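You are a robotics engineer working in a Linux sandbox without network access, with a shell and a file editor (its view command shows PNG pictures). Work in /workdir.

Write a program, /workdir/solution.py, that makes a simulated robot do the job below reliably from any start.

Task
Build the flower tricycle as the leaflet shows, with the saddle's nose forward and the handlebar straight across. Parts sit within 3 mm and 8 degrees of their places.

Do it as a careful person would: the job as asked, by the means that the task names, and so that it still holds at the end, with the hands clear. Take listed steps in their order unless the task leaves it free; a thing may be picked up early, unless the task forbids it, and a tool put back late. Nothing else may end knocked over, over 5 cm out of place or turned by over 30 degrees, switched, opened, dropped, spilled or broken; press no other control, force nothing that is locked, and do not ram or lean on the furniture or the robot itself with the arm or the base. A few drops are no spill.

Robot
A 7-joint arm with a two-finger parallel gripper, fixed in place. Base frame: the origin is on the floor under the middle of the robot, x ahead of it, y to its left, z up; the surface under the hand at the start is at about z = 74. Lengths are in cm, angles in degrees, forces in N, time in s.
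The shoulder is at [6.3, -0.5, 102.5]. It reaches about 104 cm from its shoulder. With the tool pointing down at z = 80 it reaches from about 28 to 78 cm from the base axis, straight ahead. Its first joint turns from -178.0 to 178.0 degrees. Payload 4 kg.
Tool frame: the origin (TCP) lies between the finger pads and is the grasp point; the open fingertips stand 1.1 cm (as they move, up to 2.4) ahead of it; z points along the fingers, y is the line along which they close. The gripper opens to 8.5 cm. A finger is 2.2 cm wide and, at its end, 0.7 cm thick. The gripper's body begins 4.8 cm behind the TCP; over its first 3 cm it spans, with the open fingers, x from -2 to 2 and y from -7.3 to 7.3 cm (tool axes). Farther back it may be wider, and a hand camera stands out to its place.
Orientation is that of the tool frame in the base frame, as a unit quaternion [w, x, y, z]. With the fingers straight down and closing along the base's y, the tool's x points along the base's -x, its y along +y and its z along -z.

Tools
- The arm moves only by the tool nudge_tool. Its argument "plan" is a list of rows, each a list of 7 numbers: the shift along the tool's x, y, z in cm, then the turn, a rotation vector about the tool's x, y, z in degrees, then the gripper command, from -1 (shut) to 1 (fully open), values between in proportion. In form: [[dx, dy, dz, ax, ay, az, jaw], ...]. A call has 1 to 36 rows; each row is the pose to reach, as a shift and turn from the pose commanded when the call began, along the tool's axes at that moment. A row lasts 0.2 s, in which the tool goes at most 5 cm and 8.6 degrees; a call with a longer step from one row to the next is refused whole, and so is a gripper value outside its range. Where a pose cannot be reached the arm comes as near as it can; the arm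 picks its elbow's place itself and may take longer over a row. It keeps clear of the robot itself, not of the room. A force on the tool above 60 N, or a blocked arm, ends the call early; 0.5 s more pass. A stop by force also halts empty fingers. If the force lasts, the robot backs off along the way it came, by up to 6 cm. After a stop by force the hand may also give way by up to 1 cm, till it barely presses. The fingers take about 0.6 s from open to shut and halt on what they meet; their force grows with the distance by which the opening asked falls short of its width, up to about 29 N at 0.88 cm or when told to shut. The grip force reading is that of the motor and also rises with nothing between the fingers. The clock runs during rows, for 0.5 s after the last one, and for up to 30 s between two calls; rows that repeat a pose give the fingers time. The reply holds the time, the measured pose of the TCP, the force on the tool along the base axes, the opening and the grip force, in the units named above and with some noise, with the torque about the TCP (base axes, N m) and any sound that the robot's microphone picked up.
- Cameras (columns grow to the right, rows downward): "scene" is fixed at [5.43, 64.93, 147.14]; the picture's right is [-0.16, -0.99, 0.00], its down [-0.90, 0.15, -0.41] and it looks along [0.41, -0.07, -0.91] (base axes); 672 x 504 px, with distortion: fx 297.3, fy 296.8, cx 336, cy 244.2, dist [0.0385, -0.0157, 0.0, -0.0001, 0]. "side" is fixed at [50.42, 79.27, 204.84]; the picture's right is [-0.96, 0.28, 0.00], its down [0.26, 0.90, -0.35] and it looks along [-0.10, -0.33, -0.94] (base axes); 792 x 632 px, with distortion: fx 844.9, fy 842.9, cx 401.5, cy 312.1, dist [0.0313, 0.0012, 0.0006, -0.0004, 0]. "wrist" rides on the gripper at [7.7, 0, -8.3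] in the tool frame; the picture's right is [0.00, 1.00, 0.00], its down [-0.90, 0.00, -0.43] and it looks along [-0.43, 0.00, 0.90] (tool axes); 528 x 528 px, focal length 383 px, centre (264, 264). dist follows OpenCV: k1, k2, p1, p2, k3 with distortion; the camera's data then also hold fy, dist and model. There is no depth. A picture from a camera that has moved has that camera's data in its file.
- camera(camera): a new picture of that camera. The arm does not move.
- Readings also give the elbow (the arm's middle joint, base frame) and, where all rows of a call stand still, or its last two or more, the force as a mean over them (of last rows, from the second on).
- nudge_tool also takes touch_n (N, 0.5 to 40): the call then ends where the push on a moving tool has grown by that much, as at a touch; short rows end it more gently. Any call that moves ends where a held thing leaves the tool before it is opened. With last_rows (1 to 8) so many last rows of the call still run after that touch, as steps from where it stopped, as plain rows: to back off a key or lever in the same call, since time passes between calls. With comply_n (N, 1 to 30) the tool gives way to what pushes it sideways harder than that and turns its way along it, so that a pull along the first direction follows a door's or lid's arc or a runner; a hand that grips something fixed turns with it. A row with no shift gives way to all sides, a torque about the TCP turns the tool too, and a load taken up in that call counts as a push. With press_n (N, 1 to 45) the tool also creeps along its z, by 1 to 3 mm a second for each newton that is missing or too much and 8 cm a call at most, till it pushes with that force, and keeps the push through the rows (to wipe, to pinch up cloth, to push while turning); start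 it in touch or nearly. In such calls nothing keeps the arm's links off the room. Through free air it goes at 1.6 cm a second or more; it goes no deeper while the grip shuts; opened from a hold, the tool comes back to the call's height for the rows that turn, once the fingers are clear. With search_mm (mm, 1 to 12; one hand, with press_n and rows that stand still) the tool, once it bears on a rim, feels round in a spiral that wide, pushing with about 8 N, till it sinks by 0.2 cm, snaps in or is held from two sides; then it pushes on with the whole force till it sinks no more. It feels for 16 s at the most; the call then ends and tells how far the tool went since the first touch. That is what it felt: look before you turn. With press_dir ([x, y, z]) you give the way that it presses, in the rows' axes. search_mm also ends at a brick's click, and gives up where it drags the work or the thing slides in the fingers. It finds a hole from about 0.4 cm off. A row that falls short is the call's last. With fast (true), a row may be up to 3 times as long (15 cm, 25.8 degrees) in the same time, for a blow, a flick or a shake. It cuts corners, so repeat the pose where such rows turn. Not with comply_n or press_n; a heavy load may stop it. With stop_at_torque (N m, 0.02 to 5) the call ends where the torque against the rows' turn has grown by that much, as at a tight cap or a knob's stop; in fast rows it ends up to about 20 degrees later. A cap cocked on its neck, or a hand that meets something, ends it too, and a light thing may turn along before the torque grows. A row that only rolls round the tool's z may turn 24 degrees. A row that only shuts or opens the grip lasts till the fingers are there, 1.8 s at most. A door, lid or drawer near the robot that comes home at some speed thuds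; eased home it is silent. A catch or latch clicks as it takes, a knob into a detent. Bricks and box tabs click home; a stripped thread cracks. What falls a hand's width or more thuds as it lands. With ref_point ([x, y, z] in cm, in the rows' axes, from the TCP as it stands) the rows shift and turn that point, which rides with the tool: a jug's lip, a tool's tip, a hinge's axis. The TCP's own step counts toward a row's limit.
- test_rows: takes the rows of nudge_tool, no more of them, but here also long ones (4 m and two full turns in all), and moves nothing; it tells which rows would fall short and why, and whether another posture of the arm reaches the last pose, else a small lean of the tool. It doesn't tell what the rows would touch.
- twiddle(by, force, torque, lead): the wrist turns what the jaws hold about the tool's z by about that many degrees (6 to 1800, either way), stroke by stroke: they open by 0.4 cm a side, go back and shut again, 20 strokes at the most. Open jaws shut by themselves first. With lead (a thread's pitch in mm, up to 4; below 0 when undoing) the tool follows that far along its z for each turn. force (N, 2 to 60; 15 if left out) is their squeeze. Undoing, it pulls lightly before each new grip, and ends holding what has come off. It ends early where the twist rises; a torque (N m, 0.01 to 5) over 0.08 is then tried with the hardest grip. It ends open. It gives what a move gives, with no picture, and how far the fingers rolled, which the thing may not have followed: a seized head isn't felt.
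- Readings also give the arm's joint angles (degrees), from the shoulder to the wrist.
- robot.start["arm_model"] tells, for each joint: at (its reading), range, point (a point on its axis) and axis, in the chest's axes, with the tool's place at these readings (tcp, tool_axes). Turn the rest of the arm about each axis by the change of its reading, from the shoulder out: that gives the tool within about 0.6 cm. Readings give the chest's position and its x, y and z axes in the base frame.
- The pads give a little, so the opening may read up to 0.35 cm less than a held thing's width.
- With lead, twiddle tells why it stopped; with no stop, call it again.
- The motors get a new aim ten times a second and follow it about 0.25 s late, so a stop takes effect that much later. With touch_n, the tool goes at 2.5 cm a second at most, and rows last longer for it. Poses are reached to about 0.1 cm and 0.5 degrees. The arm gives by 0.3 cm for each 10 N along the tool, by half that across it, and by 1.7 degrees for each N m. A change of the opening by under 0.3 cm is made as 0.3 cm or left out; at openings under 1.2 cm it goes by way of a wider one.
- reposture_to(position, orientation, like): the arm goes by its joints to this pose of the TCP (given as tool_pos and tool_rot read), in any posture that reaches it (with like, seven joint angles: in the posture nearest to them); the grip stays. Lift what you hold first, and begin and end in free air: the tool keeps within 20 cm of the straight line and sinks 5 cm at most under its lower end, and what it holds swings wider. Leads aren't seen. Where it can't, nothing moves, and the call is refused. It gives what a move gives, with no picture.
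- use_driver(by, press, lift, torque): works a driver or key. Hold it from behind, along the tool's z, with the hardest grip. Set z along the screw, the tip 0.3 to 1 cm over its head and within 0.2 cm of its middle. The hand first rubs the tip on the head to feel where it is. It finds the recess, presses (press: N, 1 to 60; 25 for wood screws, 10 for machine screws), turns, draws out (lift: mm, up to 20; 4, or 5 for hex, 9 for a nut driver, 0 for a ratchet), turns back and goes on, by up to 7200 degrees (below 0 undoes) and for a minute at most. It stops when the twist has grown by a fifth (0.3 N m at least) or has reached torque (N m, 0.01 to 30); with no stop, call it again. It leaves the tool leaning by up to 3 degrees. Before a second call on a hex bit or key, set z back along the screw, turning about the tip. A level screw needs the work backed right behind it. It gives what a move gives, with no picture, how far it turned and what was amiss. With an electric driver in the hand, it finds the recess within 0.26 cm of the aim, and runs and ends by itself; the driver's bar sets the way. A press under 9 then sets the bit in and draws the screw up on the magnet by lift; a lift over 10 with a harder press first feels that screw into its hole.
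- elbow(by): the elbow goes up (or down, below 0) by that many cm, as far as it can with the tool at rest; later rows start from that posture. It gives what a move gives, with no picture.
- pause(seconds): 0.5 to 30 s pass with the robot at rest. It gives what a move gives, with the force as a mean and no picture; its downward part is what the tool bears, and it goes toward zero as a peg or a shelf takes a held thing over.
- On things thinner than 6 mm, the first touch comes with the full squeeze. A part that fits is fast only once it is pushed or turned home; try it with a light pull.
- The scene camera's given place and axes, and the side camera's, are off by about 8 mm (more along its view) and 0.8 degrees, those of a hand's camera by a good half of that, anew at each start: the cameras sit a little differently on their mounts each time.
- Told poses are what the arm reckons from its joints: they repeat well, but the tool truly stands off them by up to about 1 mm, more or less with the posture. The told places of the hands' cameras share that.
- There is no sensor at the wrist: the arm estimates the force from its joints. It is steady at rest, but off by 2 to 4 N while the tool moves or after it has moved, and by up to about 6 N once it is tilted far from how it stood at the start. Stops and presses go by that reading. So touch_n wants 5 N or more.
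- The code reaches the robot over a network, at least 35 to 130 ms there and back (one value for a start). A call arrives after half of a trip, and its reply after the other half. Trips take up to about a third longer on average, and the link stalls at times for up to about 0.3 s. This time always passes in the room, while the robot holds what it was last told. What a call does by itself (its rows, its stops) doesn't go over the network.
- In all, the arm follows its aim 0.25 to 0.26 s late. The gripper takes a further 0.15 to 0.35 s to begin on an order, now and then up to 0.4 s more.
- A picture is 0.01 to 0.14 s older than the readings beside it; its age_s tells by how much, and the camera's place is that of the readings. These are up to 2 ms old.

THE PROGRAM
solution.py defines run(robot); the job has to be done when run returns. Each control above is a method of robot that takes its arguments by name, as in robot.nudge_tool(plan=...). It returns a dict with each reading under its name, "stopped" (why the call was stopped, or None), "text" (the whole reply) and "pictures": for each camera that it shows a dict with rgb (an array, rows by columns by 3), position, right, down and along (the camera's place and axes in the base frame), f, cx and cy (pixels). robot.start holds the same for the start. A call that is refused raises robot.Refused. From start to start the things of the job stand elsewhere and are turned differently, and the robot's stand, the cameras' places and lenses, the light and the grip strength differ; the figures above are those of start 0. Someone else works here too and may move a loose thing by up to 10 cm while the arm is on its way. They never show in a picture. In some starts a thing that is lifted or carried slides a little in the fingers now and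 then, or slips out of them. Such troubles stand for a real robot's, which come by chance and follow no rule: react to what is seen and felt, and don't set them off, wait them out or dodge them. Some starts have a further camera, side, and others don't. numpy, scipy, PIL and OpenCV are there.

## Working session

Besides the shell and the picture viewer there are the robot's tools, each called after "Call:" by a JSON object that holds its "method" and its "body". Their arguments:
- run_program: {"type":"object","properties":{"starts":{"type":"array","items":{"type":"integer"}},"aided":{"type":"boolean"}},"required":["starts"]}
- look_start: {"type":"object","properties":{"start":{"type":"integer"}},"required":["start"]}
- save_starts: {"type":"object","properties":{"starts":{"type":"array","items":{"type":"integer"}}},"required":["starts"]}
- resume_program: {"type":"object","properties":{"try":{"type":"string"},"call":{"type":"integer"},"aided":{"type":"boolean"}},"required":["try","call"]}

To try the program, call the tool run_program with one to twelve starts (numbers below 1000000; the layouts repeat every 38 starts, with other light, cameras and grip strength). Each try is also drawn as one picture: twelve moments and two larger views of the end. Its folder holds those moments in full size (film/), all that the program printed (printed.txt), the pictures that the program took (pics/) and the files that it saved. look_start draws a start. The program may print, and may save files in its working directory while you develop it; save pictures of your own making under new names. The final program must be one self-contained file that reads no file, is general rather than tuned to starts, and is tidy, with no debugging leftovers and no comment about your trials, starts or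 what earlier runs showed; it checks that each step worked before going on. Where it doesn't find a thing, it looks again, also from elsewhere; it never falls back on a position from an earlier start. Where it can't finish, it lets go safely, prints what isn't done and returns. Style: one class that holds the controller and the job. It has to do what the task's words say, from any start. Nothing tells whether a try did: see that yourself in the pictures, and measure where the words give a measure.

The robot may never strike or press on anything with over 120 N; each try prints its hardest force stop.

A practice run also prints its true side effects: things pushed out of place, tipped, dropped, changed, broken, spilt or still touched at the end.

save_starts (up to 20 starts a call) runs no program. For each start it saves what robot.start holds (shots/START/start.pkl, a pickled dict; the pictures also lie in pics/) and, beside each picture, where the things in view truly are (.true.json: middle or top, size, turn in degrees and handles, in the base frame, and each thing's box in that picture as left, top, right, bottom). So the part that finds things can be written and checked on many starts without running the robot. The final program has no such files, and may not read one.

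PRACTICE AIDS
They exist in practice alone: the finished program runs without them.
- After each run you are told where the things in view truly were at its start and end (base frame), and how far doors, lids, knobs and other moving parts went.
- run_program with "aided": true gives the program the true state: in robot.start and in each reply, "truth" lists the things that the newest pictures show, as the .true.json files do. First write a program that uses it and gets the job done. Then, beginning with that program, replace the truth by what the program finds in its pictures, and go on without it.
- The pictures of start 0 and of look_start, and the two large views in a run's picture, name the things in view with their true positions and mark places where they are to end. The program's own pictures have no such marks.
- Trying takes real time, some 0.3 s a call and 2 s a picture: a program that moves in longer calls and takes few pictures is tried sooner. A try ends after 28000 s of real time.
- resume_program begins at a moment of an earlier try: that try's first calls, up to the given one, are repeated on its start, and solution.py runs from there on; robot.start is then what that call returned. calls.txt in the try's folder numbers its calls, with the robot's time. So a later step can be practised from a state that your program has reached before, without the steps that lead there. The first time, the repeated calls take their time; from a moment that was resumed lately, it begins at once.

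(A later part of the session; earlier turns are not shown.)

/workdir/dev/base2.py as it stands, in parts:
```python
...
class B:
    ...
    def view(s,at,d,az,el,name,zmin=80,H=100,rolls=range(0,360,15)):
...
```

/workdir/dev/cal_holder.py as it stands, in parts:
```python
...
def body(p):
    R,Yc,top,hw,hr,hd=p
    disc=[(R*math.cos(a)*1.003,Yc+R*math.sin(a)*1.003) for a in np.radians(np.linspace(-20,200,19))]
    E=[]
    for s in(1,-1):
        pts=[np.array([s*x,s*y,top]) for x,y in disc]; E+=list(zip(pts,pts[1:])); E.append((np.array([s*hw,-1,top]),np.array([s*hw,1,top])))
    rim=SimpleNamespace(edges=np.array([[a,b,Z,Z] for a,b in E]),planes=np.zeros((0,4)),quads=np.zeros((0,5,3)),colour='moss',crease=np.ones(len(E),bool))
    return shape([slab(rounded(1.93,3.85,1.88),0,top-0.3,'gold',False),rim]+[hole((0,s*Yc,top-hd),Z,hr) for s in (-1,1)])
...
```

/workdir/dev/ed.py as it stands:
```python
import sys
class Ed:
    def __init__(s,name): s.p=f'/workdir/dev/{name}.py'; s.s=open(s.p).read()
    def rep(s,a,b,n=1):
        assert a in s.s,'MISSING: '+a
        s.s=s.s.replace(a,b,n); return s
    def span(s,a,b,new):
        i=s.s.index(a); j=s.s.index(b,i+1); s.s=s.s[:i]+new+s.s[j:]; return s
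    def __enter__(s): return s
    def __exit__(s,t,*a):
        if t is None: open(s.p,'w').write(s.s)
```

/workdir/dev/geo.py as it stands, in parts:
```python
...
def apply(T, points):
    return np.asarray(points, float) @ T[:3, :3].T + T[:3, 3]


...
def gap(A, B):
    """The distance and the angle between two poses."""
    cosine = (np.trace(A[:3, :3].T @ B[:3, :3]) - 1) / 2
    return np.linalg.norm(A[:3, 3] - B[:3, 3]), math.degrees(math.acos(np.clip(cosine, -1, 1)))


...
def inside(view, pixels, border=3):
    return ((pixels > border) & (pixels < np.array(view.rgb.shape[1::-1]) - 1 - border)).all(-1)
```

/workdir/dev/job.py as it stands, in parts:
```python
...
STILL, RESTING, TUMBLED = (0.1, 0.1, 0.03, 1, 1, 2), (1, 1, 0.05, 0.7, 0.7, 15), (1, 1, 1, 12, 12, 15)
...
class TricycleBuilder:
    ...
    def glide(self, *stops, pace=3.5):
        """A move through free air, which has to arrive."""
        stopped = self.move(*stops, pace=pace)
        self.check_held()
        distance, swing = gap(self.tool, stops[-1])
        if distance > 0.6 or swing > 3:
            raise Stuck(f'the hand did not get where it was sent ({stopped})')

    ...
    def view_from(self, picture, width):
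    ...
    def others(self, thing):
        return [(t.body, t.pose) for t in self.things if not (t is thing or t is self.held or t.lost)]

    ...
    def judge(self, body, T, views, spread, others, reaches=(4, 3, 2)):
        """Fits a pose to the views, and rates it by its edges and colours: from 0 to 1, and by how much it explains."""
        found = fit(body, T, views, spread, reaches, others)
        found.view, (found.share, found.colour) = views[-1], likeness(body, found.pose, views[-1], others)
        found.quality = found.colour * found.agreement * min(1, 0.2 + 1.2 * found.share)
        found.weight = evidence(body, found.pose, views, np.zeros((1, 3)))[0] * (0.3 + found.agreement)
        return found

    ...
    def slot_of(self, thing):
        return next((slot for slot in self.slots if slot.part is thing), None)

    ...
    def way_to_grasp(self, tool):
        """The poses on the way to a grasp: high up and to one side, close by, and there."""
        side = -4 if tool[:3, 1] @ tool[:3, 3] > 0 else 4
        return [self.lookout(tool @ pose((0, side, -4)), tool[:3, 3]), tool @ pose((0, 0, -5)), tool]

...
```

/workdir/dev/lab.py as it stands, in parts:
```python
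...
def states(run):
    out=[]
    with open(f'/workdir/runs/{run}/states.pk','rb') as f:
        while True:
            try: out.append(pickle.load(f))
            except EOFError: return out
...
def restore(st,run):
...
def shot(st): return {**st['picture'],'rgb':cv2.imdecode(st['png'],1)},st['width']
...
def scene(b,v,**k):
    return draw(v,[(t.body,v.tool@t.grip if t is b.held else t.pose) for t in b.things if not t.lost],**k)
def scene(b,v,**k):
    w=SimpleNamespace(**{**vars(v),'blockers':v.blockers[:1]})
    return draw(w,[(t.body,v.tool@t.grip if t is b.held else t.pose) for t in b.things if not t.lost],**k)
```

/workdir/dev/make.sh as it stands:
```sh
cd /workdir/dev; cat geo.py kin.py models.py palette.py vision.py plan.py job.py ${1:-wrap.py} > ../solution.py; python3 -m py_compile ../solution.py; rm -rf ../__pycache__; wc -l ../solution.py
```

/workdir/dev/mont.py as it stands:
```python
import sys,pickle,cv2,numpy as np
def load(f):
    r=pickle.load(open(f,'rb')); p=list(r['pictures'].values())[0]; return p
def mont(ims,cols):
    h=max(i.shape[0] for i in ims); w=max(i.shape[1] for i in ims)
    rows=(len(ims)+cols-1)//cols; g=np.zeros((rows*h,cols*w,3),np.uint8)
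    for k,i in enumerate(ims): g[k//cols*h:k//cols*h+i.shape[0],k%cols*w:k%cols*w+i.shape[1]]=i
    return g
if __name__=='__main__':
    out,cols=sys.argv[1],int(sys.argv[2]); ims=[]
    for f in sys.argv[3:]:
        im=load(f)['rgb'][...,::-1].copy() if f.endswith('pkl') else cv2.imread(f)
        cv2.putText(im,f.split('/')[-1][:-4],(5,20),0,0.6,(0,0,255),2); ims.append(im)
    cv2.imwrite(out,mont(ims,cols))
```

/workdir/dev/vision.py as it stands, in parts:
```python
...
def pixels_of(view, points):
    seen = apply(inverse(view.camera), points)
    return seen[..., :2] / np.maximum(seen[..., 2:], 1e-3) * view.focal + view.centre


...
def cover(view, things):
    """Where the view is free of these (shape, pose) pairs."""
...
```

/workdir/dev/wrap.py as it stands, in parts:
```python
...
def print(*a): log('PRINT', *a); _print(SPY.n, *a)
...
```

```bash
cd /workdir/dev; python3 - <<'E'
from ed import Ed
with Ed('job') as e:
    e.rep('''                self.glide(self.way_to_grasp(part.pose @ grasp)[1])
            views''','''                high, close_by, _ = self.way_to_grasp(part.pose @ grasp)
                self.glide(*[high] * (gap(self.tool, high)[0] > 1.5), close_by)
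            views''')
    e.rep("if (distance > 3 + 2 * near or swing > 20 or height_of","if (distance > 7 + 2 * near or swing > 20 or height_of")
E
grep -n "high\] \*" job.py; python3 -c "
import numpy as np
print([1]*(np.float64(2)>1.5))"; cd ..; sh dev/L 029_start157 276 290 170 | grep -v "^[0-9]* glance" | grep -v "locate frame\| nud \| rep \|ELBOW\| elb "
```

```text
873:                self.glide(*[high] * (gap(self.tool, high)[0] > 1.5), close_by)
276 grip rose [0.0,-0.01,-0.01,0.02,0.32,-0.1] err [0.17,0.01,0.01] tilt 0/2
279 MOUNTED left rose 1 True [0.02,-0.02,-0.04,1.87] err [0.16,0.02,-0.05] tilt 2/0
279 PLAN right rose to right rose cost 4.6 w 3.45 30 -34 cpu 3
283 locate rose 1 moved [-2.72,-0.24,1.05,-20.69,60.58,0.02] err [0.07,0.04,0.0] tilt 0/0
283 PRINT right rose: the rose lies otherwise than planned for
285 EXAMINED rose [66.88,33.99,76.0] err [0.08,-0.01,-0.0] tilt 0/0 settled True cpu 0
285 PLAN right rose to right rose cost 2.7 w 3.45 -23 -22 cpu 4
287 locate rose 1 moved [-0.04,0.16,0.0,-0.01,0.0,0.0] err [0.04,0.15,0.0] tilt 0/0
289 locate rose 2 moved [-0.01,-0.08,-0.01,-0.04,0.09,-0.0] err [0.03,0.07,-0.01] tilt 0/0Traceback (most recent call last):
  File "<string>", line 3, in <module>
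    print([1]*(np.float64(2)>1.5))
          ~~~^^~~~~~~~~~~~~~~~~~~
TypeError: can't multiply sequence by non-int of type 'numpy.bool'
```

```bash
cd /workdir/dev; python3 - <<'E'
from ed import Ed
with Ed('job') as e:
    e.rep('''                high, close_by, _ = self.way_to_grasp(part.pose @ grasp)
                self.glide(*[high] * (gap(self.tool, high)[0] > 1.5), close_by)
''','''                self.glide(*self.way_to_grasp(part.pose @ grasp)[:2])
''')
E
cd ..; sh dev/make.sh
```

```text
2343 ../solution.py
```

Call:
{"method": "run_program", "body": {"starts": [164,167,169,183,203,211,212,213], "aided": true}}

```text
start 164: the program ran to its end; ended at 826 s after 427 calls; force stops 0; side effects: none; picture: runs/030_start164/film.png
truly, at the start (base frame, cm): tricycle frame middle [46.3, 1.4, 80.5], turned 1.0 degrees; coiled paper wheel middle [28.4, 20.6, 79.1], turned -76.0 degrees; coiled paper wheel middle [34.7, 22.1, 79.1], turned -76.0 degrees; coiled paper wheel middle [41.0, 23.9, 79.1], turned -76.0 degrees; red linchpin middle [37.6, -36.0, 74.8], turned 64.0 degrees; orange paper rose middle [67.1, -31.8, 76.2], turned 131.0 degrees; red linchpin middle [47.7, -17.4, 74.8], turned -92.0 degrees; orange paper rose middle [40.5, -46.8, 76.2], turned -69.0 degrees; black saddle middle [55.4, -8.9, 75.2], turned 103.0 degrees; gold handlebar middle [54.0, -42.3, 77.5], turned -90.0 degrees; blue-headed axle middle [35.3, -21.0, 76.1], turned -68.0 degrees; woven flower holder middle [32.1, -47.7, 75.7], turned 114.0 degrees; leaflet middle [77.4, 5.3, 87.3], turned -100.0 degrees; axle rest middle [34.8, -21.2, 75.1], turned -68.0 degrees; pin block middle [50.0, -35.5, 75.2], turned -90.0 degrees; wheel stand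 middle [34.7, 22.2, 75.0], turned -76.0 degrees
truly, at the end (base frame, cm): tricycle frame middle [46.3, 1.4, 80.5], turned 1.0 degrees; coiled paper wheel middle [54.9, 1.6, 79.9], turned 1.0 degrees; coiled paper wheel middle [37.4, 6.7, 80.1], turned 1.0 degrees; coiled paper wheel middle [37.5, -4.2, 80.1], turned 1.0 degrees; red linchpin middle [37.4, 8.9, 80.9], turned 149.0 degrees; orange paper rose middle [37.4, -0.7, 85.5], turned -37.0 degrees; red linchpin middle [37.5, -6.4, 80.9], turned -164.0 degrees; orange paper rose middle [37.4, 3.2, 85.5], turned -101.0 degrees; black saddle middle [44.4, 1.3, 84.7], turned 0.0 degrees; gold handlebar middle [49.0, 1.4, 88.1], turned -179.0 degrees; blue-headed axle middle [55.0, 0.4, 79.9], turned 1.0 degrees; woven flower holder middle [37.4, 1.3, 83.6], turned -180.0 degrees; wheel stand middle [34.7, 22.2, 75.0], turned -76.0 degrees; axle rest middle [34.8, -21.2, 75.1], turned -68.0 degrees; leaflet middle [77.4, 5.3, 87.3], turned -100.0 degrees
427 The tricycle is built.

start 167: the program ran to its end; ended at 1213 s after 542 calls; force stops 0; side effects: none; picture: runs/030_start167/film.png
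truly, at the start (base frame, cm): tricycle frame middle [44.6, -1.5, 80.5], turned -89.0 degrees; coiled paper wheel middle [36.8, 24.7, 79.1], turned -103.0 degrees; coiled paper wheel middle [43.2, 23.3, 79.1], turned -103.0 degrees; coiled paper wheel middle [49.6, 22.1, 79.1], turned -103.0 degrees; red linchpin middle [32.7, 2.0, 74.8], turned 39.0 degrees; orange paper rose middle [59.4, 7.7, 76.2], turned 9.0 degrees; red linchpin middle [36.3, -30.4, 74.8], turned 44.0 degrees; orange paper rose middle [27.3, -28.8, 76.2], turned 65.0 degrees; black saddle middle [57.8, -48.0, 75.2], turned -70.0 degrees; gold handlebar middle [53.1, -37.3, 77.5], turned -97.0 degrees; blue-headed axle middle [34.7, -21.2, 76.1], turned -86.0 degrees; woven flower holder middle [32.6, -43.2, 75.7], turned -164.0 degrees; axle rest middle [34.1, -21.2, 75.1], turned -86.0 degrees; pin block middle [49.9, -30.0, 75.2], turned -97.0 degrees
truly, at the end (base frame, cm): tricycle frame middle [44.6, -1.5, 80.5], turned -89.0 degrees; coiled paper wheel middle [44.8, -10.2, 79.9], turned 91.0 degrees; coiled paper wheel middle [39.0, 7.2, 80.1], turned -89.0 degrees; coiled paper wheel middle [49.9, 7.4, 80.1], turned 91.0 degrees; red linchpin middle [36.8, 7.2, 80.9], turned 108.0 degrees; orange paper rose middle [46.3, 7.4, 85.5], turned -120.0 degrees; red linchpin middle [52.1, 7.5, 80.9], turned -180.0 degrees; orange paper rose middle [42.4, 7.3, 85.5], turned 74.0 degrees; black saddle middle [44.6, 0.4, 84.7], turned -90.0 degrees; gold handlebar middle [44.6, -4.3, 88.1], turned -89.0 degrees; blue-headed axle middle [43.7, -10.2, 79.9], turned -89.0 degrees; woven flower holder middle [44.4, 7.3, 83.6], turned 91.0 degrees; wheel stand middle [43.2, 23.4, 75.0],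 turned -103.0 degrees; leaflet middle [79.4, 4.8, 87.3], turned -89.0 degrees; axle rest middle [34.1, -21.2, 75.1], turned -86.0 degrees
31 left rear wheel: the wheel left the fingers
52 left rear wheel: the wheel left the fingers
339 flower holder: the fingers met something on their way to the holder
430 saddle: the saddle left the fingers
542 The tricycle is built.

start 169: the program ran to its end; ended at 694 s after 372 calls; force stops 0; side effects: none; picture: runs/030_start169/film.png
truly, at the start (base frame, cm): tricycle frame middle [32.1, 39.1, 80.5], turned 27.0 degrees; coiled paper wheel middle [9.7, 46.1, 79.1], turned -19.0 degrees; coiled paper wheel middle [11.9, 52.3, 79.1], turned -19.0 degrees; coiled paper wheel middle [13.7, 58.5, 79.1], turned -19.0 degrees; red linchpin middle [61.3, 11.0, 76.7], turned 64.0 degrees; orange paper rose middle [58.9, -5.0, 76.2], turned -16.0 degrees; red linchpin middle [64.6, 29.6, 74.8], turned 90.0 degrees; orange paper rose middle [71.2, 36.5, 76.2], turned 8.0 degrees; black saddle middle [55.0, 0.1, 75.2], turned -142.0 degrees; gold handlebar middle [67.5, 16.4, 77.5], turned -44.0 degrees; blue-headed axle middle [40.1, 19.7, 76.1], turned -55.0 degrees; woven flower holder middle [48.6, 1.7, 75.7], turned 83.0 degrees; axle rest middle [39.6, 19.4, 75.1], turned -55.0 degrees; pin block middle [59.8, 18.3, 75.2], turned -44.0 degrees
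truly, at the end (base frame, cm): tricycle frame middle [32.1, 39.1, 80.5], turned 27.0 degrees; coiled paper wheel middle [39.8, 43.0, 79.9], turned 26.0 degrees; coiled paper wheel middle [21.7, 40.0, 80.1], turned 27.0 degrees; coiled paper wheel middle [26.6, 30.3, 80.1], turned 26.0 degrees; red linchpin middle [20.7, 41.9, 80.9], turned 105.0 degrees; orange paper rose middle [23.4, 36.8, 85.5], turned -35.0 degrees; red linchpin middle [27.7, 28.4, 80.9], turned -156.0 degrees; orange paper rose middle [25.1, 33.3, 85.5], turned -179.0 degrees; black saddle middle [30.4, 38.2, 84.7], turned 26.0 degrees; gold handlebar middle [34.6, 40.3, 88.1], turned -153.0 degrees; blue-headed axle middle [40.3, 42.1, 79.9], turned 26.0 degrees; woven flower holder middle [24.2, 35.1, 83.6], turned -154.0 degrees; wheel stand middle [11.7, 52.3, 75.0], turned -19.0 degrees; axle rest middle [39.6, 19.4, 75.1], turned -55.0 degrees; leaflet middle [57.1, 60.7, 87.3], turned -41.0 degrees
372 The tricycle is built.

start 183: the program ran to its end; ended at 838 s after 440 calls; force stops 0; side effects: none; picture: runs/030_start183/film.png
truly, at the start (base frame, cm): tricycle frame middle [44.9, 49.5, 80.5], turned -44.0 degrees; coiled paper wheel middle [13.8, 56.4, 79.1], turned -63.0 degrees; coiled paper wheel middle [19.6, 59.4, 79.1], turned -63.0 degrees; coiled paper wheel middle [25.3, 62.6, 79.1], turned -63.0 degrees; red linchpin middle [38.7, 26.8, 74.8], turned -157.0 degrees; orange paper rose middle [76.7, 36.8, 76.2], turned 116.0 degrees; red linchpin middle [46.5, 30.8, 74.8], turned 116.0 degrees; orange paper rose middle [75.6, 7.1, 76.2], turned 112.0 degrees; black saddle middle [55.2, 34.4, 75.2], turned 178.0 degrees; gold handlebar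 middle [78.4, 25.0, 77.5], turned -45.0 degrees; blue-headed axle middle [56.0, 19.9, 76.1], turned -68.0 degrees; woven flower holder middle [62.6, 11.9, 75.7], turned 120.0 degrees; axle rest middle [55.5, 19.7, 75.1], turned -68.0 degrees; wheel stand middle [19.6, 59.5, 75.0], turned -63.0 degrees
truly, at the end (base frame, cm): tricycle frame middle [41.1, 47.5, 80.5], turned -43.0 degrees; coiled paper wheel middle [47.5, 41.7, 79.9], turned -42.0 degrees; coiled paper wheel middle [30.9, 49.4, 80.1], turned -43.0 degrees; coiled paper wheel middle [38.3, 57.5, 80.1], turned -43.0 degrees; red linchpin middle [39.8, 59.0, 80.9], turned -163.0 degrees; orange paper rose middle [33.3, 52.1, 85.5], turned 81.0 degrees; red linchpin middle [29.4, 47.9, 80.9], turned -122.0 degrees; orange paper rose middle [35.9, 55.0, 85.5], turned 30.0 degrees; black saddle middle [39.6, 48.8, 84.7], turned -42.0 degrees; gold handlebar middle [43.1, 45.6, 88.1], turned -42.0 degrees; blue-headed axle middle [46.8, 40.9, 79.9], turned -42.0 degrees; woven flower holder middle [34.6, 53.5, 83.6], turned 138.0 degrees; wheel stand middle [19.6, 59.5, 75.0], turned -63.0 degrees; leaflet middle [72.9, 62.2, 87.3], turned -42.0 degrees
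440 The tricycle is built.

start 203: the program ran to its end; ended at 1389 s after 573 calls; force stops 0; side effects: green bench tester tin was pushed out of place; picture: runs/030_start203/film.png
truly, at the start (base frame, cm): tricycle frame middle [45.1, -7.4, 80.5], turned -81.0 degrees; coiled paper wheel middle [31.9, 19.4, 79.1], turned -72.0 degrees; coiled paper wheel middle [38.1, 21.4, 79.1], turned -72.0 degrees; coiled paper wheel middle [44.2, 23.7, 79.1], turned -72.0 degrees; red linchpin middle [24.4, -12.7, 74.8], turned -169.0 degrees; orange paper rose middle [66.2, -40.0, 76.2], turned 137.0 degrees; red linchpin middle [26.0, -38.3, 74.8], turned 153.0 degrees; orange paper rose middle [31.7, -47.8, 76.2], turned -58.0 degrees; black saddle middle [28.1, -23.9, 76.1], turned 37.0 degrees; gold handlebar middle [56.1, -44.9, 77.5], turned -89.0 degrees; blue-headed axle middle [30.1, -30.0, 76.1], turned -99.0 degrees; woven flower holder middle [32.7, -38.7, 75.7], turned 180.0 degrees; axle rest middle [29.6, -29.9, 75.1], turned -99.0 degrees; pin block middle [52.0, -38.1, 75.2], turned -89.0 degrees
truly, at the end (base frame, cm): tricycle frame middle [45.1, -7.4, 80.5], turned -81.0 degrees; coiled paper wheel middle [46.6, -16.0, 79.9], turned 99.0 degrees; coiled paper wheel middle [38.3, 0.4, 80.1], turned -81.0 degrees; coiled paper wheel middle [49.1, 2.1, 80.1], turned -81.0 degrees; red linchpin middle [36.3, 0.0, 80.9], turned 114.0 degrees; orange paper rose middle [41.8, 1.0, 85.5], turned 87.0 degrees; red linchpin middle [51.3, 2.4, 80.9], turned -168.0 degrees; orange paper rose middle [45.6, 1.6, 85.5], turned -56.0 degrees; black saddle middle [44.8, -5.6, 84.7], turned -81.0 degrees; gold handlebar middle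 [45.6, -10.2, 88.1], turned -81.0 degrees; blue-headed axle middle [45.5, -16.2, 79.9], turned -81.0 degrees; woven flower holder middle [43.8, 1.3, 83.6], turned 99.0 degrees; wheel stand middle [38.0, 21.5, 75.0], turned -72.0 degrees; leaflet middle [75.4, -13.8, 87.3], turned -87.0 degrees; axle rest middle [29.6, -29.9, 75.1], turned -99.0 degrees
131 right linchpin: the pin lies otherwise than planned for
143 right linchpin: the fingers met something on their way to the pin
160 right linchpin: the pin is no longer between the fingers
180 right linchpin: the pin is no longer between the fingers
198 right linchpin: the fingers met something on their way to the pin
210 right linchpin: the pin is not where it was
226 right linchpin: the pin is not where it was
244 right linchpin: the fingers met something on their way to the pin
252 right linchpin: no pin was found
285 right linchpin: the fingers met something on their way to the pin
573 The tricycle is built.

start 211: the program ran to its end; ended at 970 s after 491 calls; force stops 0; side effects: none; picture: runs/030_start211/film.png
truly, at the start (base frame, cm): tricycle frame middle [40.3, 32.7, 80.5], turned 18.0 degrees; coiled paper wheel middle [23.4, 49.5, 79.1], turned -55.0 degrees; coiled paper wheel middle [28.8, 53.2, 79.1], turned -55.0 degrees; coiled paper wheel middle [33.9, 57.2, 79.1], turned -55.0 degrees; red linchpin middle [42.2, 10.8, 74.8], turned -45.0 degrees; orange paper rose middle [73.3, 6.0, 76.2], turned 151.0 degrees; red linchpin middle [75.9, 28.0, 74.8], turned 8.0 degrees; orange paper rose middle [58.2, -0.3, 76.2], turned -36.0 degrees; black saddle middle [57.3, 6.9, 75.2], turned -75.0 degrees; gold handlebar middle [73.4, 18.2, 77.5], turned -51.0 degrees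; blue-headed axle middle [50.7, 15.3, 76.1], turned -49.0 degrees; woven flower holder middle [70.2, -4.5, 75.7], turned -157.0 degrees; axle rest middle [50.3, 15.0, 75.1], turned -49.0 degrees; pin block middle [66.0, 20.9, 75.2], turned -51.0 degrees; leaflet middle [62.8, 55.1, 87.3], turned -48.0 degrees
truly, at the end (base frame, cm): tricycle frame middle [40.4, 32.9, 80.5], turned 19.0 degrees; coiled paper wheel middle [30.3, 35.2, 80.1], turned 19.0 degrees; coiled paper wheel middle [33.8, 24.8, 80.1], turned 19.0 degrees; coiled paper wheel middle [48.6, 35.7, 79.9], turned -161.0 degrees; red linchpin middle [29.7, 37.2, 80.9], turned -175.0 degrees; orange paper rose middle [32.7, 28.1, 85.5], turned -13.0 degrees; red linchpin middle [34.6, 22.9, 80.9], turned -139.0 degrees; orange paper rose middle [31.5, 31.8, 85.5], turned -21.0 degrees; black saddle middle [38.6, 32.2, 84.7], turned 18.0 degrees; gold handlebar middle [43.1, 33.8, 88.1], turned 19.0 degrees; blue-headed axle middle [49.0, 34.6, 79.9], turned 19.0 degrees; woven flower holder middle [32.1, 30.0, 83.6], turned -161.0 degrees; wheel stand middle [28.7, 53.3, 75.0], turned -55.0 degrees; axle rest middle [50.3, 15.0, 75.1], turned -49.0 degrees; leaflet middle [62.8, 55.1, 87.3], turned -48.0 degrees; pin block middle [66.0, 20.9, 75.2], turned -51.0 degrees
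228 front wheel: the wheel left the fingers
273 front wheel: the wheel left the fingers
491 The tricycle is built.

start 212: the program ran to its end; ended at 1210 s after 601 calls; force stops 0; side effects: none; picture: runs/030_start212/film.png
truly, at the start (base frame, cm): tricycle frame middle [34.9, 35.8, 80.5], turned -15.0 degrees; coiled paper wheel middle [16.8, 53.7, 79.1], turned -56.0 degrees; coiled paper wheel middle [22.2, 57.3, 79.1], turned -56.0 degrees; coiled paper wheel middle [27.5, 61.2, 79.1], turned -56.0 degrees; red linchpin middle [49.4, 4.1, 74.8], turned -151.0 degrees; orange paper rose middle [47.9, 54.2, 76.2], turned 29.0 degrees; red linchpin middle [59.1, 43.7, 74.8], turned 166.0 degrees; orange paper rose middle [56.8, -2.5, 76.2], turned -86.0 degrees; black saddle middle [83.2, 15.0, 75.2], turned -4.0 degrees; gold handlebar middle [71.6, 18.9, 77.5], turned -45.0 degrees; blue-headed axle middle [49.1, 16.6, 76.1], turned -67.0 degrees; woven flower holder middle [59.1, 6.8, 75.7], turned -55.0 degrees; axle rest middle [48.6, 16.4, 75.1], turned -67.0 degrees; wheel stand middle [22.2, 57.5, 75.0], turned -56.0 degrees; pin block middle [64.0, 20.9, 75.2], turned -45.0 degrees
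truly, at the end (base frame, cm): tricycle frame middle [34.3, 35.7, 80.5], turned -14.0 degrees; coiled paper wheel middle [24.5, 32.6, 80.1], turned 166.0 degrees; coiled paper wheel middle [27.2, 43.2, 80.1], turned -14.0 degrees; coiled paper wheel middle [42.8, 33.6, 79.9], turned 166.0 degrees; red linchpin middle [27.8, 45.2, 80.9], turned -118.0 degrees; orange paper rose middle [26.3, 39.7, 85.5], turned 33.0 degrees; red linchpin middle [24.0, 30.5, 80.9], turned -61.0 degrees; orange paper rose middle [25.4, 36.0, 85.5], turned -80.0 degrees; black saddle middle [32.5, 36.2, 84.7], turned -15.0 degrees; gold handlebar middle [37.1, 35.0, 88.1], turned 165.0 degrees; blue-headed axle middle [42.5, 32.6, 79.9], turned -14.0 degrees; woven flower holder middle [25.9, 37.9, 83.6], turned -14.0 degrees; wheel stand middle [22.2, 57.5, 75.0], turned -56.0 degrees; axle rest middle [48.6, 16.4, 75.1], turned -67.0 degrees; leaflet middle [57.5, 64.4, 87.3], turned -43.0 degrees
157 right linchpin: the pin lies otherwise than planned for
163 right linchpin: the pin lies otherwise than planned for
167 right linchpin: the pin lies otherwise than planned for
450 saddle: the saddle did not go in
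489 saddle: the saddle did not go in
499 saddle: the saddle lies otherwise than planned for
601 The tricycle is built.

start 213: the program ran to its end; ended at 754 s after 405 calls; force stops 0; side effects: none; picture: runs/030_start213/film.png
truly, at the start (base frame, cm): tricycle frame middle [31.2, 32.1, 80.5], turned 83.0 degrees; coiled paper wheel middle [9.7, 47.2, 79.1], turned -48.0 degrees; coiled paper wheel middle [14.6, 51.6, 79.1], turned -48.0 degrees; coiled paper wheel middle [19.2, 56.2, 79.1], turned -48.0 degrees; red linchpin middle [36.8, 6.4, 74.8], turned -46.0 degrees; orange paper rose middle [65.6, 0.9, 76.2], turned -156.0 degrees; red linchpin middle [40.4, 5.2, 74.8], turned 48.0 degrees; orange paper rose middle [73.3, 31.1, 76.2], turned -138.0 degrees; black saddle middle [45.8, 2.4, 75.2], turned 61.0 degrees; gold handlebar middle [67.1, 13.7, 77.5], turned -47.0 degrees; blue-headed axle middle [44.0, 12.0, 76.1], turned -57.0 degrees; woven flower holder middle [53.4, 4.1, 75.7], turned 17.0 degrees; wheel stand middle [14.5, 51.7, 75.0], turned -48.0 degrees; leaflet middle [47.3, 64.7, 87.3], turned -36.0 degrees
truly, at the end (base frame, cm): tricycle frame middle [31.2, 32.1, 80.5], turned 83.0 degrees; coiled paper wheel middle [32.2, 40.7, 79.9], turned -97.0 degrees; coiled paper wheel middle [35.5, 22.7, 80.1], turned -97.0 degrees; coiled paper wheel middle [24.7, 24.0, 80.1], turned -97.0 degrees; red linchpin middle [37.6, 22.3, 80.9], turned -143.0 degrees; orange paper rose middle [28.2, 23.5, 85.5], turned -10.0 degrees; red linchpin middle [22.6, 24.2, 80.9], turned -142.0 degrees; orange paper rose middle [32.1, 23.0, 85.5], turned -134.0 degrees; black saddle middle [31.0, 30.2, 84.7], turned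 83.0 degrees; gold handlebar middle [31.6, 34.8, 88.1], turned -97.0 degrees; blue-headed axle middle [33.4, 40.6, 79.9], turned 83.0 degrees; woven flower holder middle [30.1, 23.3, 83.6], turned 83.0 degrees; wheel stand middle [14.5, 51.7, 75.0], turned -48.0 degrees; axle rest middle [43.5, 11.7, 75.1], turned -57.0 degrees; leaflet middle [47.3, 64.7, 87.3], turned -36.0 degrees; pin block middle [59.6, 16.0, 75.2], turned -47.0 degrees
405 The tricycle is built.
```

```bash
cd /workdir; grep SURVEY runs/030_start203/log.txt | cut -c1-700; sh dev/L 030_start203 120 330 150 | grep -v "^[0-9]* glance" | grep -v "locate frame\| nud \| rep \|ELBOW\| elb \|LOW"; cat dev/v.py | head -30
```

```text
20 55 SURVEY table 74.02 [-0.09,0.15,-0.25] leaflet:[ 75.6 -13.8  87.3]0 frame:[45.1 -7.4 80.5]0 block:[ 52.  -38.   75.2]0 holder:[ 32.7 -38.7  75.7]0 handlebar:[ 56.  -44.7  77.5]0 wheel:[31.8 19.3 79.1]90 wheel:[38.  21.3 79.1]90 wheel:[44.2 23.6 79.1]90 rack:[38.  21.5 75. ]0 axle:[ 30.2 -30.   76.1]90 rest:[ 29.5 -29.9  75.1]0 rose:[ 31.6 -47.8  76.2]0 rose:[ 66.2 -39.8  76.2]180 pin:[ 25.9 -38.3  74.8]90 pin:[89.9 48.5 74.8]90 saddle:[ 28.  -23.8  76.1]90
121 grip pin [0.0,-0.0,-0.0,0.08,0.28,-0.14] err [0.06,-0.06,0.01] tilt 0/1
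124 grip pin [-0.03,-0.04,-0.02,1.15,-0.81,-0.03] err [-0.04,-0.03,0.01] tilt 2/0
127 MOUNTED left linchpin 1 True [0.1,0.02,-0.01,4.47] err [-0.03,-0.02,-0.03] tilt 5/6
127 PLAN right linchpin to table cost 14.5 w 3.99 45 0 cpu 5
131 locate pin 1 moved [-1.32,0.67,1.9,95.89,-66.98,-114.61] err [32.83,43.72,-4.19] tilt 0/6
131 PRINT right linchpin: the pin lies otherwise than planned for
137 EXAMINED pin [84.86,45.74,80.24] err [33.36,43.37,-0.47] tilt 47/6 settled False cpu 11
137 PLAN right linchpin to head tube cost 5.3 w 1.58 53 8 cpu 4
139 locate pin 1 moved [0.14,0.19,0.0,2.09,-0.29,2.27] err [33.49,43.56,-0.47] tilt 47/6
141 locate pin 2 moved [-0.12,0.03,-0.0,-0.63,0.03,-0.67] err [33.38,43.59,-0.47] tilt 47/6
143 PRINT right linchpin: the fingers met something on their way to the pin
151 EXAMINED pin [85.91,45.33,80.34] err [34.39,42.97,-0.4] tilt 53/6 settled False cpu 12
151 PLAN right linchpin to head tube cost 4.9 w 1.58 -40 21 cpu 3
153 locate pin 1 moved [-0.18,-0.14,-0.0,-3.96,1.12,-5.54] err [34.22,42.83,-0.4] tilt 53/6
155 locate pin 2 moved [0.1,0.06,0.0,1.73,-0.55,2.42] err [34.31,42.89,-0.39] tilt 53/6
160 PRINT right linchpin: the pin is no longer between the fingers
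171 EXAMINED pin [87.27,48.18,80.3] err [35.83,45.59,-0.44] tilt 56/6 settled False cpu 12
171 PLAN right linchpin to head tube cost 4.8 w 1.58 45 -16 cpu 5
173 locate pin 1 moved [0.3,-0.19,0.0,-1.87,-2.33,-4.42] err [36.13,45.4,-0.44] tilt 56/6
175 locate pin 2 moved [-0.08,-0.02,-0.0,-2.41,-2.26,-4.94] err [36.04,45.38,-0.44] tilt 56/6
180 PRINT right linchpin: the pin is no longer between the fingers
191 EXAMINED pin [89.79,48.22,80.05] err [38.33,45.68,-0.67] tilt 51/6 settled False cpu 13
191 PLAN right linchpin to head tube cost 5.3 w 1.58 49 -4 cpu 4
193 locate pin 1 moved [0.02,-0.06,0.0,-1.03,-0.9,-1.71] err [38.36,45.62,-0.67] tilt 51/6
195 locate pin 2 moved [-0.15,-0.02,0.0,4.85,5.09,8.82] err [38.21,45.6,-0.67] tilt 51/6
198 PRINT right linchpin: the fingers met something on their way to the pin
206 EXAMINED pin [90.76,46.99,80.27] err [39.26,44.68,-0.46] tilt 53/6 settled False cpu 11
206 PLAN right linchpin to table cost 25.3 w 1.9 -53 61 cpu 8
208 locate pin 1 moved [0.09,0.21,0.0,1.79,-0.83,2.57] err [39.35,44.89,-0.46] tilt 53/6
210 PRINT right linchpin: the pin is not where it was
222 EXAMINED pin [89.79,48.75,80.15] err [38.47,46.14,-0.57] tilt 49/6 settled False cpu 12
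222 PLAN right linchpin to table cost 22.8 w 1.9 -52 49 cpu 8
224 locate pin 1 moved [0.27,-0.11,-0.0,-0.58,-3.83,-4.47] err [38.73,46.03,-0.57] tilt 49/6
226 PRINT right linchpin: the pin is not where it was
238 EXAMINED pin [90.75,47.18,80.28] err [39.25,44.84,-0.44] tilt 49/6 settled False cpu 12
238 PLAN right linchpin to head tube cost 9.8 w 1.58 71 28 cpu 1
240 locate pin 1 moved [0.06,0.16,0.0,2.5,-0.62,2.97] err [39.31,45.0,-0.44] tilt 49/6
242 locate pin 2 moved [0.01,0.03,0.0,0.95,-0.15,1.11] err [39.32,45.03,-0.44] tilt 49/6
244 PRINT right linchpin: the fingers met something on their way to the pin
252 EXAMINED pin LOST settled False cpu 3
252 PLAN NONE
252 PRINT right linchpin: no pin was found
262 EXAMINED pin LOST settled False cpu 3
278 EXAMINED pin [24.43,-13.05,74.81] err [-0.02,-0.08,0.01] tilt 90/90 settled True cpu 0
278 PLAN right linchpin to table cost 10.7 w 1.58 23 23 cpu 6
280 locate pin 1 moved [0.04,0.06,0.0,0.01,0.0,0.93] err [0.03,-0.02,0.01] tilt 90/90
282 locate pin 2 moved [6.88,-1.51,-0.0,-0.02,-0.01,4.59] err [-0.39,-0.02,0.01] tilt 90/90
285 PRINT right linchpin: the fingers met something on their way to the pin
289 EXAMINED pin [32.97,-13.82,74.81] err [-0.01,-0.06,0.01] tilt 90/90 settled True cpu 0
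289 PLAN right linchpin to table cost 8.4 w 1.58 -8 -8 cpu 4
291 locate pin 1 moved [0.04,0.01,-0.0,0.01,0.0,0.17] err [0.03,-0.05,0.01] tilt 90/90
293 locate pin 2 moved [-0.0,-0.03,-0.0,-0.05,-0.02,1.15] err [0.03,-0.08,0.01] tilt 90/90
301 grip pin [-0.0,0.01,-0.01,-0.02,0.15,0.31] err [-0.04,-0.11,0.05] tilt 90/89
305 PLAN right linchpin to head tube cost 7.4 w 1.58 -8 82 cpu 1
309 locate pin 1 moved [0.02,0.03,0.01,-0.25,-0.07,-0.44] err [-0.05,-0.02,0.01] tilt 90/90
311 locate pin 2 moved [0.03,0.0,-0.0,0.05,0.01,-0.05] err [-0.02,-0.01,0.01] tilt 90/90
322 grip pin [-0.03,-0.0,-0.02,0.03,1.3,0.51] err [0.02,-0.03,-0.05] tilt 2/0
324 grip pin [-0.0,0.0,0.0,0.01,0.3,-0.07] err [-0.01,-0.04,-0.07] tilt 0/1
326 grip pin [-0.0,0.01,-0.0,-0.11,-0.28,-0.22] err [0.03,-0.03,-0.05] tilt 0/2
329 grip pin [0.01,0.0,0.01,0.05,-0.7,-0.33] err [-0.0,0.04,-0.06] tilt 1/1
# python3 dev/v.py run n1 n2 ... : overlays
exec(open('/workdir/dev/lab.py').read())
run=sys.argv[1]; ims=[]
for n in sys.argv[2:]:
    b,V,tr=at(run,int(n)); ims.append(scene(b,V[-1],scale=1 if len(sys.argv)>6 else 1.4,name=n,step=5))
cols=2 if len(ims)<=4 else 3
while len(ims)%cols: ims.append(ims[0]*0)
cv2.imwrite('/tmp/v.png',np.vstack([np.hstack(ims[i:i+cols]) for i in range(0,len(ims),cols)]))
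```

```bash
cd /workdir; export OMP_NUM_THREADS=1 OPENBLAS_NUM_THREADS=1; grep PICTURE runs/030_start203/log.txt | head -16 | cut -d' ' -f1 | tr '\n' ' '; cat dev/lab.py; ls runs/030_start203/pics | head -20
```

```text
2 4 6 8 11 14 17 20 23 25 27 33 35 37 40 42 import pickle,sys,glob,os,time
for _f in ['geo','kin','models','palette','vision','plan','job']:
    if os.path.exists(f'/workdir/dev/{_f}.py'): exec(compile(open(f'/workdir/dev/{_f}.py').read(),_f+'.py','exec'))
sys.path.insert(0,'/workdir/dev')
from mont import mont
from scipy.optimize import least_squares
np.set_printoptions(precision=3,suppress=True,linewidth=160)
KIT=make_kit()
SETS=[0,1,10,12,13,14,16,18,19,25,28]
NAMES={'tricycle frame':'frame','coiled paper wheel':'wheel','red linchpin':'pin','orange paper rose':'rose','black saddle':'saddle','gold handlebar':'handlebar','blue-headed axle':'axle','woven flower holder':'holder','axle rest':'rest','wheel stand':'rack','leaflet':'leaflet','pin block':'block'}
def true_pose(t):
    k=NAMES[t['name']]; c=np.array(t['centre']); y=t['yaw']; b=KIT[k]
    if k in('frame','rack','block','holder','leaflet'): return k,pose([c[0],c[1],74],Z*y)
    if k=='rest': return k,pose([c[0],c[1],74],Z*(y-90))
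    R=turn(Z*y)@turn(X*t['tilt'])
    if k=='saddle' and t['tilt']: return k,None
    if k=='rose' and t['tilt'] not in (0,180): return k,None
    return k,pose(c-R@b.middle,R)
def start_of(s): return pickle.load(open(f'/workdir/shots/{s}/start.pkl','rb'))
def told_mount(s):
    st=start_of(s); return pose([7.7,0,-8.3],(inverse(tool_of(st))@camera_pose(st['pictures']['wrist']))[:3,:3])
def load(f): return pickle.load(open(f,'rb'))
def draw(v,items,scale=2,crop=None,step=2.5,name=None,others=()):
    im=v.rgb[...,::-1]; x0=y0=0
    if crop is not None:
        c=pixels_of(v,apply(items[0][1],items[0][0].middle)); x0,y0=[int(np.clip(k-crop/2,0,528-crop)) for k in c]; im=im[y0:y0+crop,x0:x0+crop]
    im=cv2.resize(np.ascontiguousarray(im),None,fx=scale,fy=scale,interpolation=cv2.INTER_CUBIC)
    for body,T in items:
        e,o,P,_=outline_of(body,apply(inverse(T),v.camera[:3,3]),step/v.focal); P=apply(T,P)
        P=P[(P-v.camera[:3,3])@v.camera[:3,2]>1]
        if len(P): P=P[unblocked(v,P,others,0.06)]
        for u in (pixels_of(v,P)-[x0,y0]+0.5)*scale-0.5:
            if abs(u).max()<4000: cv2.circle(im,(int(u[0]*16),int(u[1]*16)),10,(255,0,255),-1,cv2.LINE_AA,4)
    if name: cv2.putText(im,name,(5,20),0,0.6,(0,0,255),2)
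    return im
def load_set(s,D=np.eye(4),pat='*'):
    fs=sorted(glob.glob(f'/workdir/data/v{s}/{pat}.pkl')); rs=[load(f) for f in fs]
    al=[load(f) for f in sorted(glob.glob(f'/workdir/data/v{s}/s*.pkl'))]
    tone=np.median(np.concatenate([table_tones(r['pictures']['wrist']['rgb']) for r in al]),0); M=told_mount(s); out=[]
    dl=np.mean([r['pictures']['wrist']['position']-apply(tool_of(r['last']),[7.7,0,-8.3]) for r in al],0)
    for f,r in zip(fs,rs):
        v=view_of(r['pictures']['wrist'],tone); v.told=shifted(v.camera,-dl); v.tool=v.told@inverse(M); v.camera=v.told@D; v.opening=r['last']['width']
        v.blockers=[(finger_shape(v.opening),v.tool)]; v.free=cover(v,v.blockers); v.name=f'{s}:'+f.split('/')[-1][:-4]; v.truth=[true_pose(t) for t in r['truth']]; v.raw=r['truth']; v.tone=tone; out.append(v)
    return out
def states(run):
    out=[]
    with open(f'/workdir/runs/{run}/states.pk','rb') as f:
        while True:
            try: out.append(pickle.load(f))
            except EOFError: return out
_B={}
def restore(st,run):
    s=int(run.split('start')[1])%38
    if s not in _B: _B[s]=TricycleBuilder(SimpleNamespace(start=start_of(s)))
    b=_B[s]
    for k,v in st.items():
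        if k not in('n','things','held','slots','truth','picture','png'): setattr(b,k,v)
    b.things=[SimpleNamespace(body=b.kit[t['kind']],**{'doubtful':False,'found_in':None,'surprises':0,**t}) for t in st['things']]
    b.held=None if st['held'] is None else b.things[st['held']]
    for sl,i in zip(b.slots,st['slots']): sl.part,sl.checked=None if i is None else b.things[i],True
    return b
def shot(st): return {**st['picture'],'rgb':cv2.imdecode(st['png'],1)},st['width']
def at(run,n,back=1):
    S=[s for s in states(run) if s['n']<=n][-back:]; V=[restore(s,run).view_from(*shot(s)) for s in S]; return restore(S[-1],run),V,S[-1]['truth']
def scene(b,v,**k):
    return draw(v,[(t.body,v.tool@t.grip if t is b.held else t.pose) for t in b.things if not t.lost],**k)
def scene(b,v,**k):
    w=SimpleNamespace(**{**vars(v),'blockers':v.blockers[:1]})
    return draw(w,[(t.body,v.tool@t.grip if t is b.held else t.pose) for t in b.things if not t.lost],**k)
000_scene.json
000_scene.png
000_side.json
000_side.png
000_wrist.json
000_wrist.png
003_wrist.json
003_wrist.png
005_wrist.json
005_wrist.png
008_wrist.json
008_wrist.png
010_wrist.json
010_wrist.png
014_wrist.json
014_wrist.png
018_wrist.json
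018_wrist.png
022_wrist.json
022_wrist.png
```

```bash
cd /workdir; export OMP_NUM_THREADS=1 OPENBLAS_NUM_THREADS=1; rm -f /tmp/v.png; python3 - <<'E'
exec(open('/workdir/dev/lab.py').read())
run='030_start203'; S=states(run); ims=[]
b=restore([s for s in S if s['n']>=23][0],run)
print(b.table_outline[:,0].round())
for n in (2,4,6,8,131,137):
    st=[s for s in S if s['n']<=n][-1]
    bb=b if n<20 else restore(st,run)
    v=bb.view_from(*shot(st)); ims.append(scene(bb,v,scale=0.9,name=str(n),step=6))
cv2.imwrite('/tmp/v.png',np.vstack([np.hstack(ims[:3]),np.hstack(ims[3:])]))
E
```

```text
[[ 94.   2.]
 [ 94.  11.]
 [ 94.  29.]
 [ 94.  35.]
 [ 93.  41.]
 [ 93.  43.]
 [ 89.  54.]
 [ 86.  60.]
 [ 81.  60.]
 [ 61.  60.]
 [ 37.  60.]
 [ 36.  60.]
 [ 24.  52.]
 [ 24.  51.]
 [ 22. -45.]
 [ 22. -47.]
 [ 22. -50.]
 [ 22. -65.]
 [ 22. -67.]
 [ 23. -70.]
 [ 23. -70.]
 [ 24. -70.]
 [ 25. -70.]
 [ 27. -70.]
 [ 50. -70.]
 [ 61. -70.]
 [ 68. -70.]
 [ 72. -70.]
 [ 80. -70.]
 [ 80. -70.]
 [ 88. -64.]
 [ 93. -45.]]
```

View /tmp/v.png

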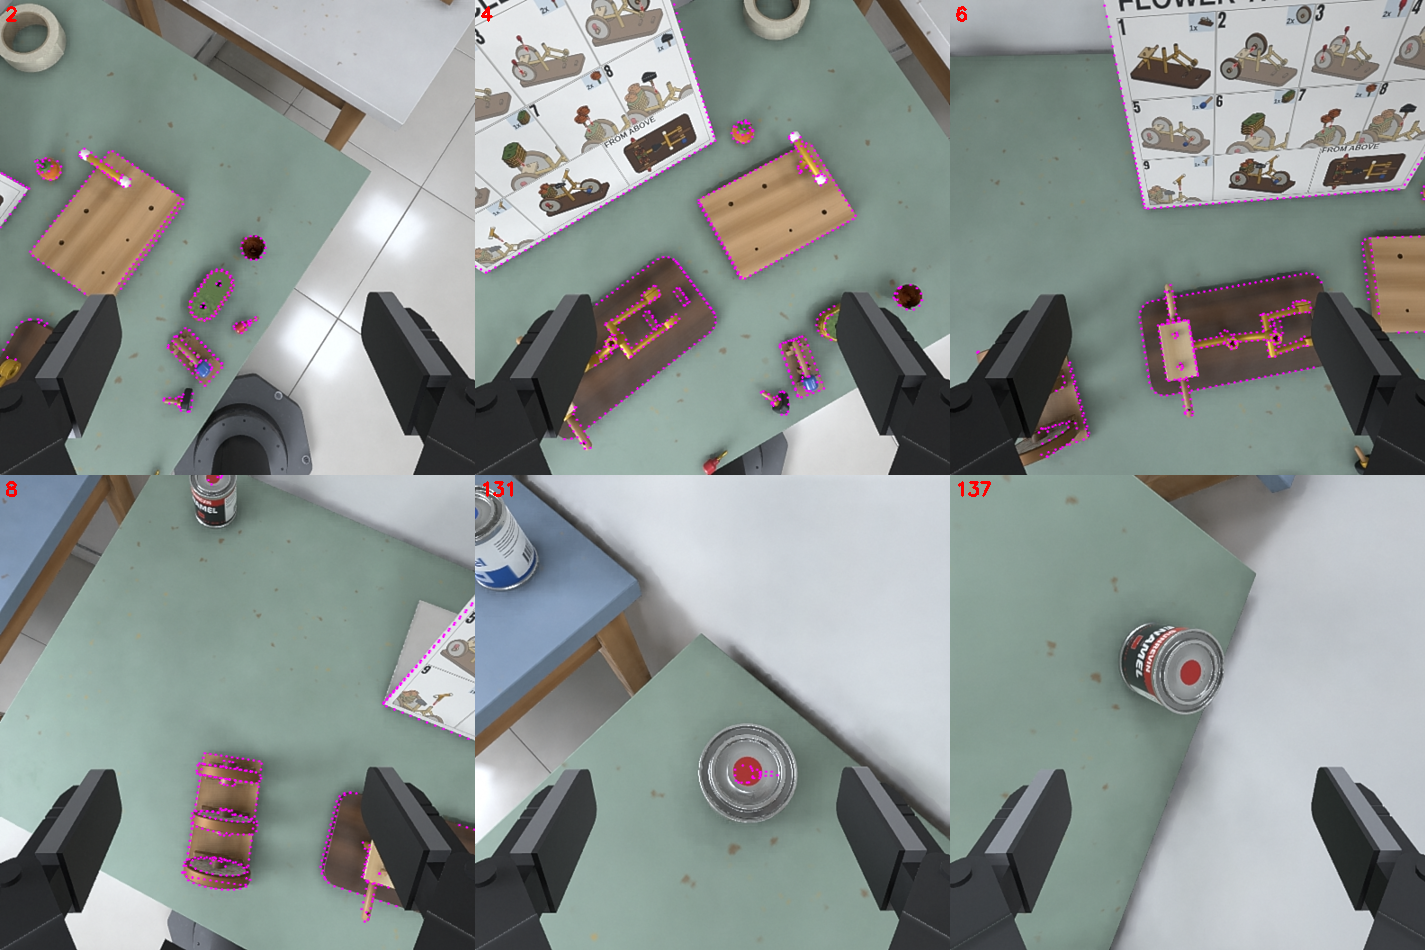

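```bash
cd /workdir/dev; python3 - <<'E'
from ed import Ed
with Ed('vision') as e:
    e.rep('''def turned(body, T, vector):''','''def table_round(body, T, view, free):
    """The share of the free pixels just round the shape's outline that show the table; 1 where hardly any are free."""
    scale = view.focal / np.linalg.norm(apply(T, body.middle) - view.camera[:3, 3])
    away = cv2.distanceTransform(cover(view, [(body, T)]), cv2.DIST_L2, 3) / scale
    band = (away > 0.3) & (away < 0.9)
    tones = view.colours['table'][band & (free > 0)]
    return np.mean(tones > 100) if len(tones) > 0.3 * band.sum() else 1.0


def turned(body, T, vector):''')
E
cat > t34.py <<'E'
exec(open('/workdir/dev/lab.py').read())
import collections
out=[]
for run in sys.argv[1:]:
    S=states(run); first=[s for s in S if s['things'] and s['table_outline'] is not None and sum(t['lost'] for t in s['things'])==0]
    if not first: continue
    for st in S:
        pre = st['n']<first[0]['n']
        if not pre and st['n']%3: continue
        b=restore(first[0] if pre else st,run); v=b.view_from(*shot(st))
        for t in b.things:
            if t.lost or not t.body.is_part or t is b.held or b.slot_of(t): continue
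            if not inside(v,pixels_of(v,apply(t.pose,t.body.middle)),10): continue
            j=b.judge(t.body,t.pose,[v],RESTING,b.others(t))
            if j.quality<0.22: continue
            out.append((table_round(t.body,j.pose,v,v.free*cover(v,b.others(t))),t.kind,run,st['n'],round(j.quality,2),apply(t.pose,t.body.middle).round()))
out.sort(key=lambda o:o[0]); print(len(out))
for o in out[:28]: print('%.2f'%o[0],*o[1:])
print(np.percentile([o[0] for o in out],[1,2,5,10,25,50]))
E
cd ..; export OMP_NUM_THREADS=1 OPENBLAS_NUM_THREADS=1; (python3 dev/t34.py $(ls runs | grep "^030") > /tmp/a.txt 2>&1 &  python3 dev/t34.py $(ls runs | grep "^029") > /tmp/b.txt 2>&1; wait); cat /tmp/a.txt /tmp/b.txt
```

```text
565
0.00 handlebar 030_start167 48 0.6 [ 53. -37.  78.]
0.00 pin 030_start203 141 0.51 [85. 46. 80.]
0.00 pin 030_start203 153 0.5 [86. 45. 81.]
0.00 pin 030_start203 195 0.42 [90. 48. 80.]
0.00 pin 030_start203 240 0.47 [91. 47. 80.]
0.03 wheel 030_start203 90 0.35 [32. 19. 79.]
0.04 wheel 030_start203 324 0.37 [32. 19. 79.]
0.13 handlebar 030_start167 45 0.63 [ 53. -37.  78.]
0.14 rose 030_start167 45 0.42 [ 27. -29.  76.]
0.21 wheel 030_start169 120 0.35 [10. 46. 79.]
0.24 wheel 030_start169 42 0.48 [10. 46. 79.]
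0.24 wheel 030_start164 102 0.48 [28. 21. 79.]
0.27 wheel 030_start169 17 0.56 [10. 46. 79.]
0.27 wheel 030_start164 96 0.52 [28. 21. 79.]
0.28 saddle 030_start167 48 0.57 [ 58. -48.  75.]
0.32 wheel 030_start164 99 0.51 [28. 21. 79.]
0.34 wheel 030_start164 153 0.51 [28. 21. 79.]
0.45 wheel 030_start169 14 0.56 [10. 46. 79.]
0.47 wheel 030_start164 24 0.54 [28. 21. 79.]
0.49 wheel 030_start169 11 0.61 [10. 46. 79.]
0.51 wheel 030_start183 183 0.65 [14. 56. 79.]
0.55 wheel 030_start169 123 0.34 [10. 46. 79.]
0.57 wheel 030_start183 180 0.67 [14. 56. 79.]
0.57 wheel 030_start183 186 0.56 [14. 56. 79.]
0.58 rose 030_start167 402 0.61 [ 27. -29.  76.]
0.58 wheel 030_start169 87 0.56 [10. 46. 79.]
0.62 saddle 030_start203 510 0.64 [ 28. -24.  76.]
0.64 wheel 030_start169 117 0.4 [10. 46. 79.]
[0.037 0.25  0.682 0.881 0.969 0.997]
615
0.28 wheel 029_start155 144 0.57 [14. 58. 79.]
0.29 axle 029_start156 222 0.71 [36. 15. 76.]
0.31 axle 029_start156 219 0.79 [36. 15. 76.]
0.31 wheel 029_start155 141 0.62 [14. 58. 79.]
0.36 axle 029_start156 225 0.78 [36. 15. 76.]
0.36 wheel 029_start155 138 0.61 [14. 58. 79.]
0.46 wheel 029_start155 225 0.57 [14. 58. 79.]
0.49 wheel 029_start162 42 0.58 [16. 51. 79.]
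0.57 rose 029_start162 171 0.66 [40.  6. 76.]
0.59 holder 029_start156 225 0.64 [43.  9. 76.]
0.60 saddle 029_start162 99 0.25 [55.  5. 75.]
0.63 rose 029_start162 117 0.54 [40.  6. 76.]
0.63 holder 029_start162 99 0.54 [56.  1. 76.]
0.64 pin 029_start160 81 0.48 [40.  2. 75.]
0.64 saddle 029_start162 180 0.24 [56.  6. 75.]
0.67 saddle 029_start157 240 0.46 [65.  7. 75.]
0.68 pin 029_start162 192 0.46 [43. 14. 75.]
0.69 saddle 029_start162 393 0.67 [55.  5. 75.]
0.71 rose 029_start162 186 0.58 [40.  6. 76.]
0.71 pin 029_start155 177 0.33 [62. 25. 75.]
0.76 pin 029_start158 81 0.45 [34. 15. 75.]
0.77 axle 029_start156 18 0.68 [36. 15. 76.]
0.77 holder 029_start158 189 0.65 [49. -3. 76.]
0.78 holder 029_start158 93 0.62 [49. -3. 76.]
0.79 axle 029_start155 8 0.76 [57. 37. 76.]
0.80 saddle 029_start162 318 0.76 [55.  5. 75.]
0.80 pin 029_start162 12 0.66 [43. 14. 75.]
0.81 saddle 029_start162 6 0.64 [55.  5. 75.]
[0.466 0.631 0.824 0.892 0.96  0.994]
```

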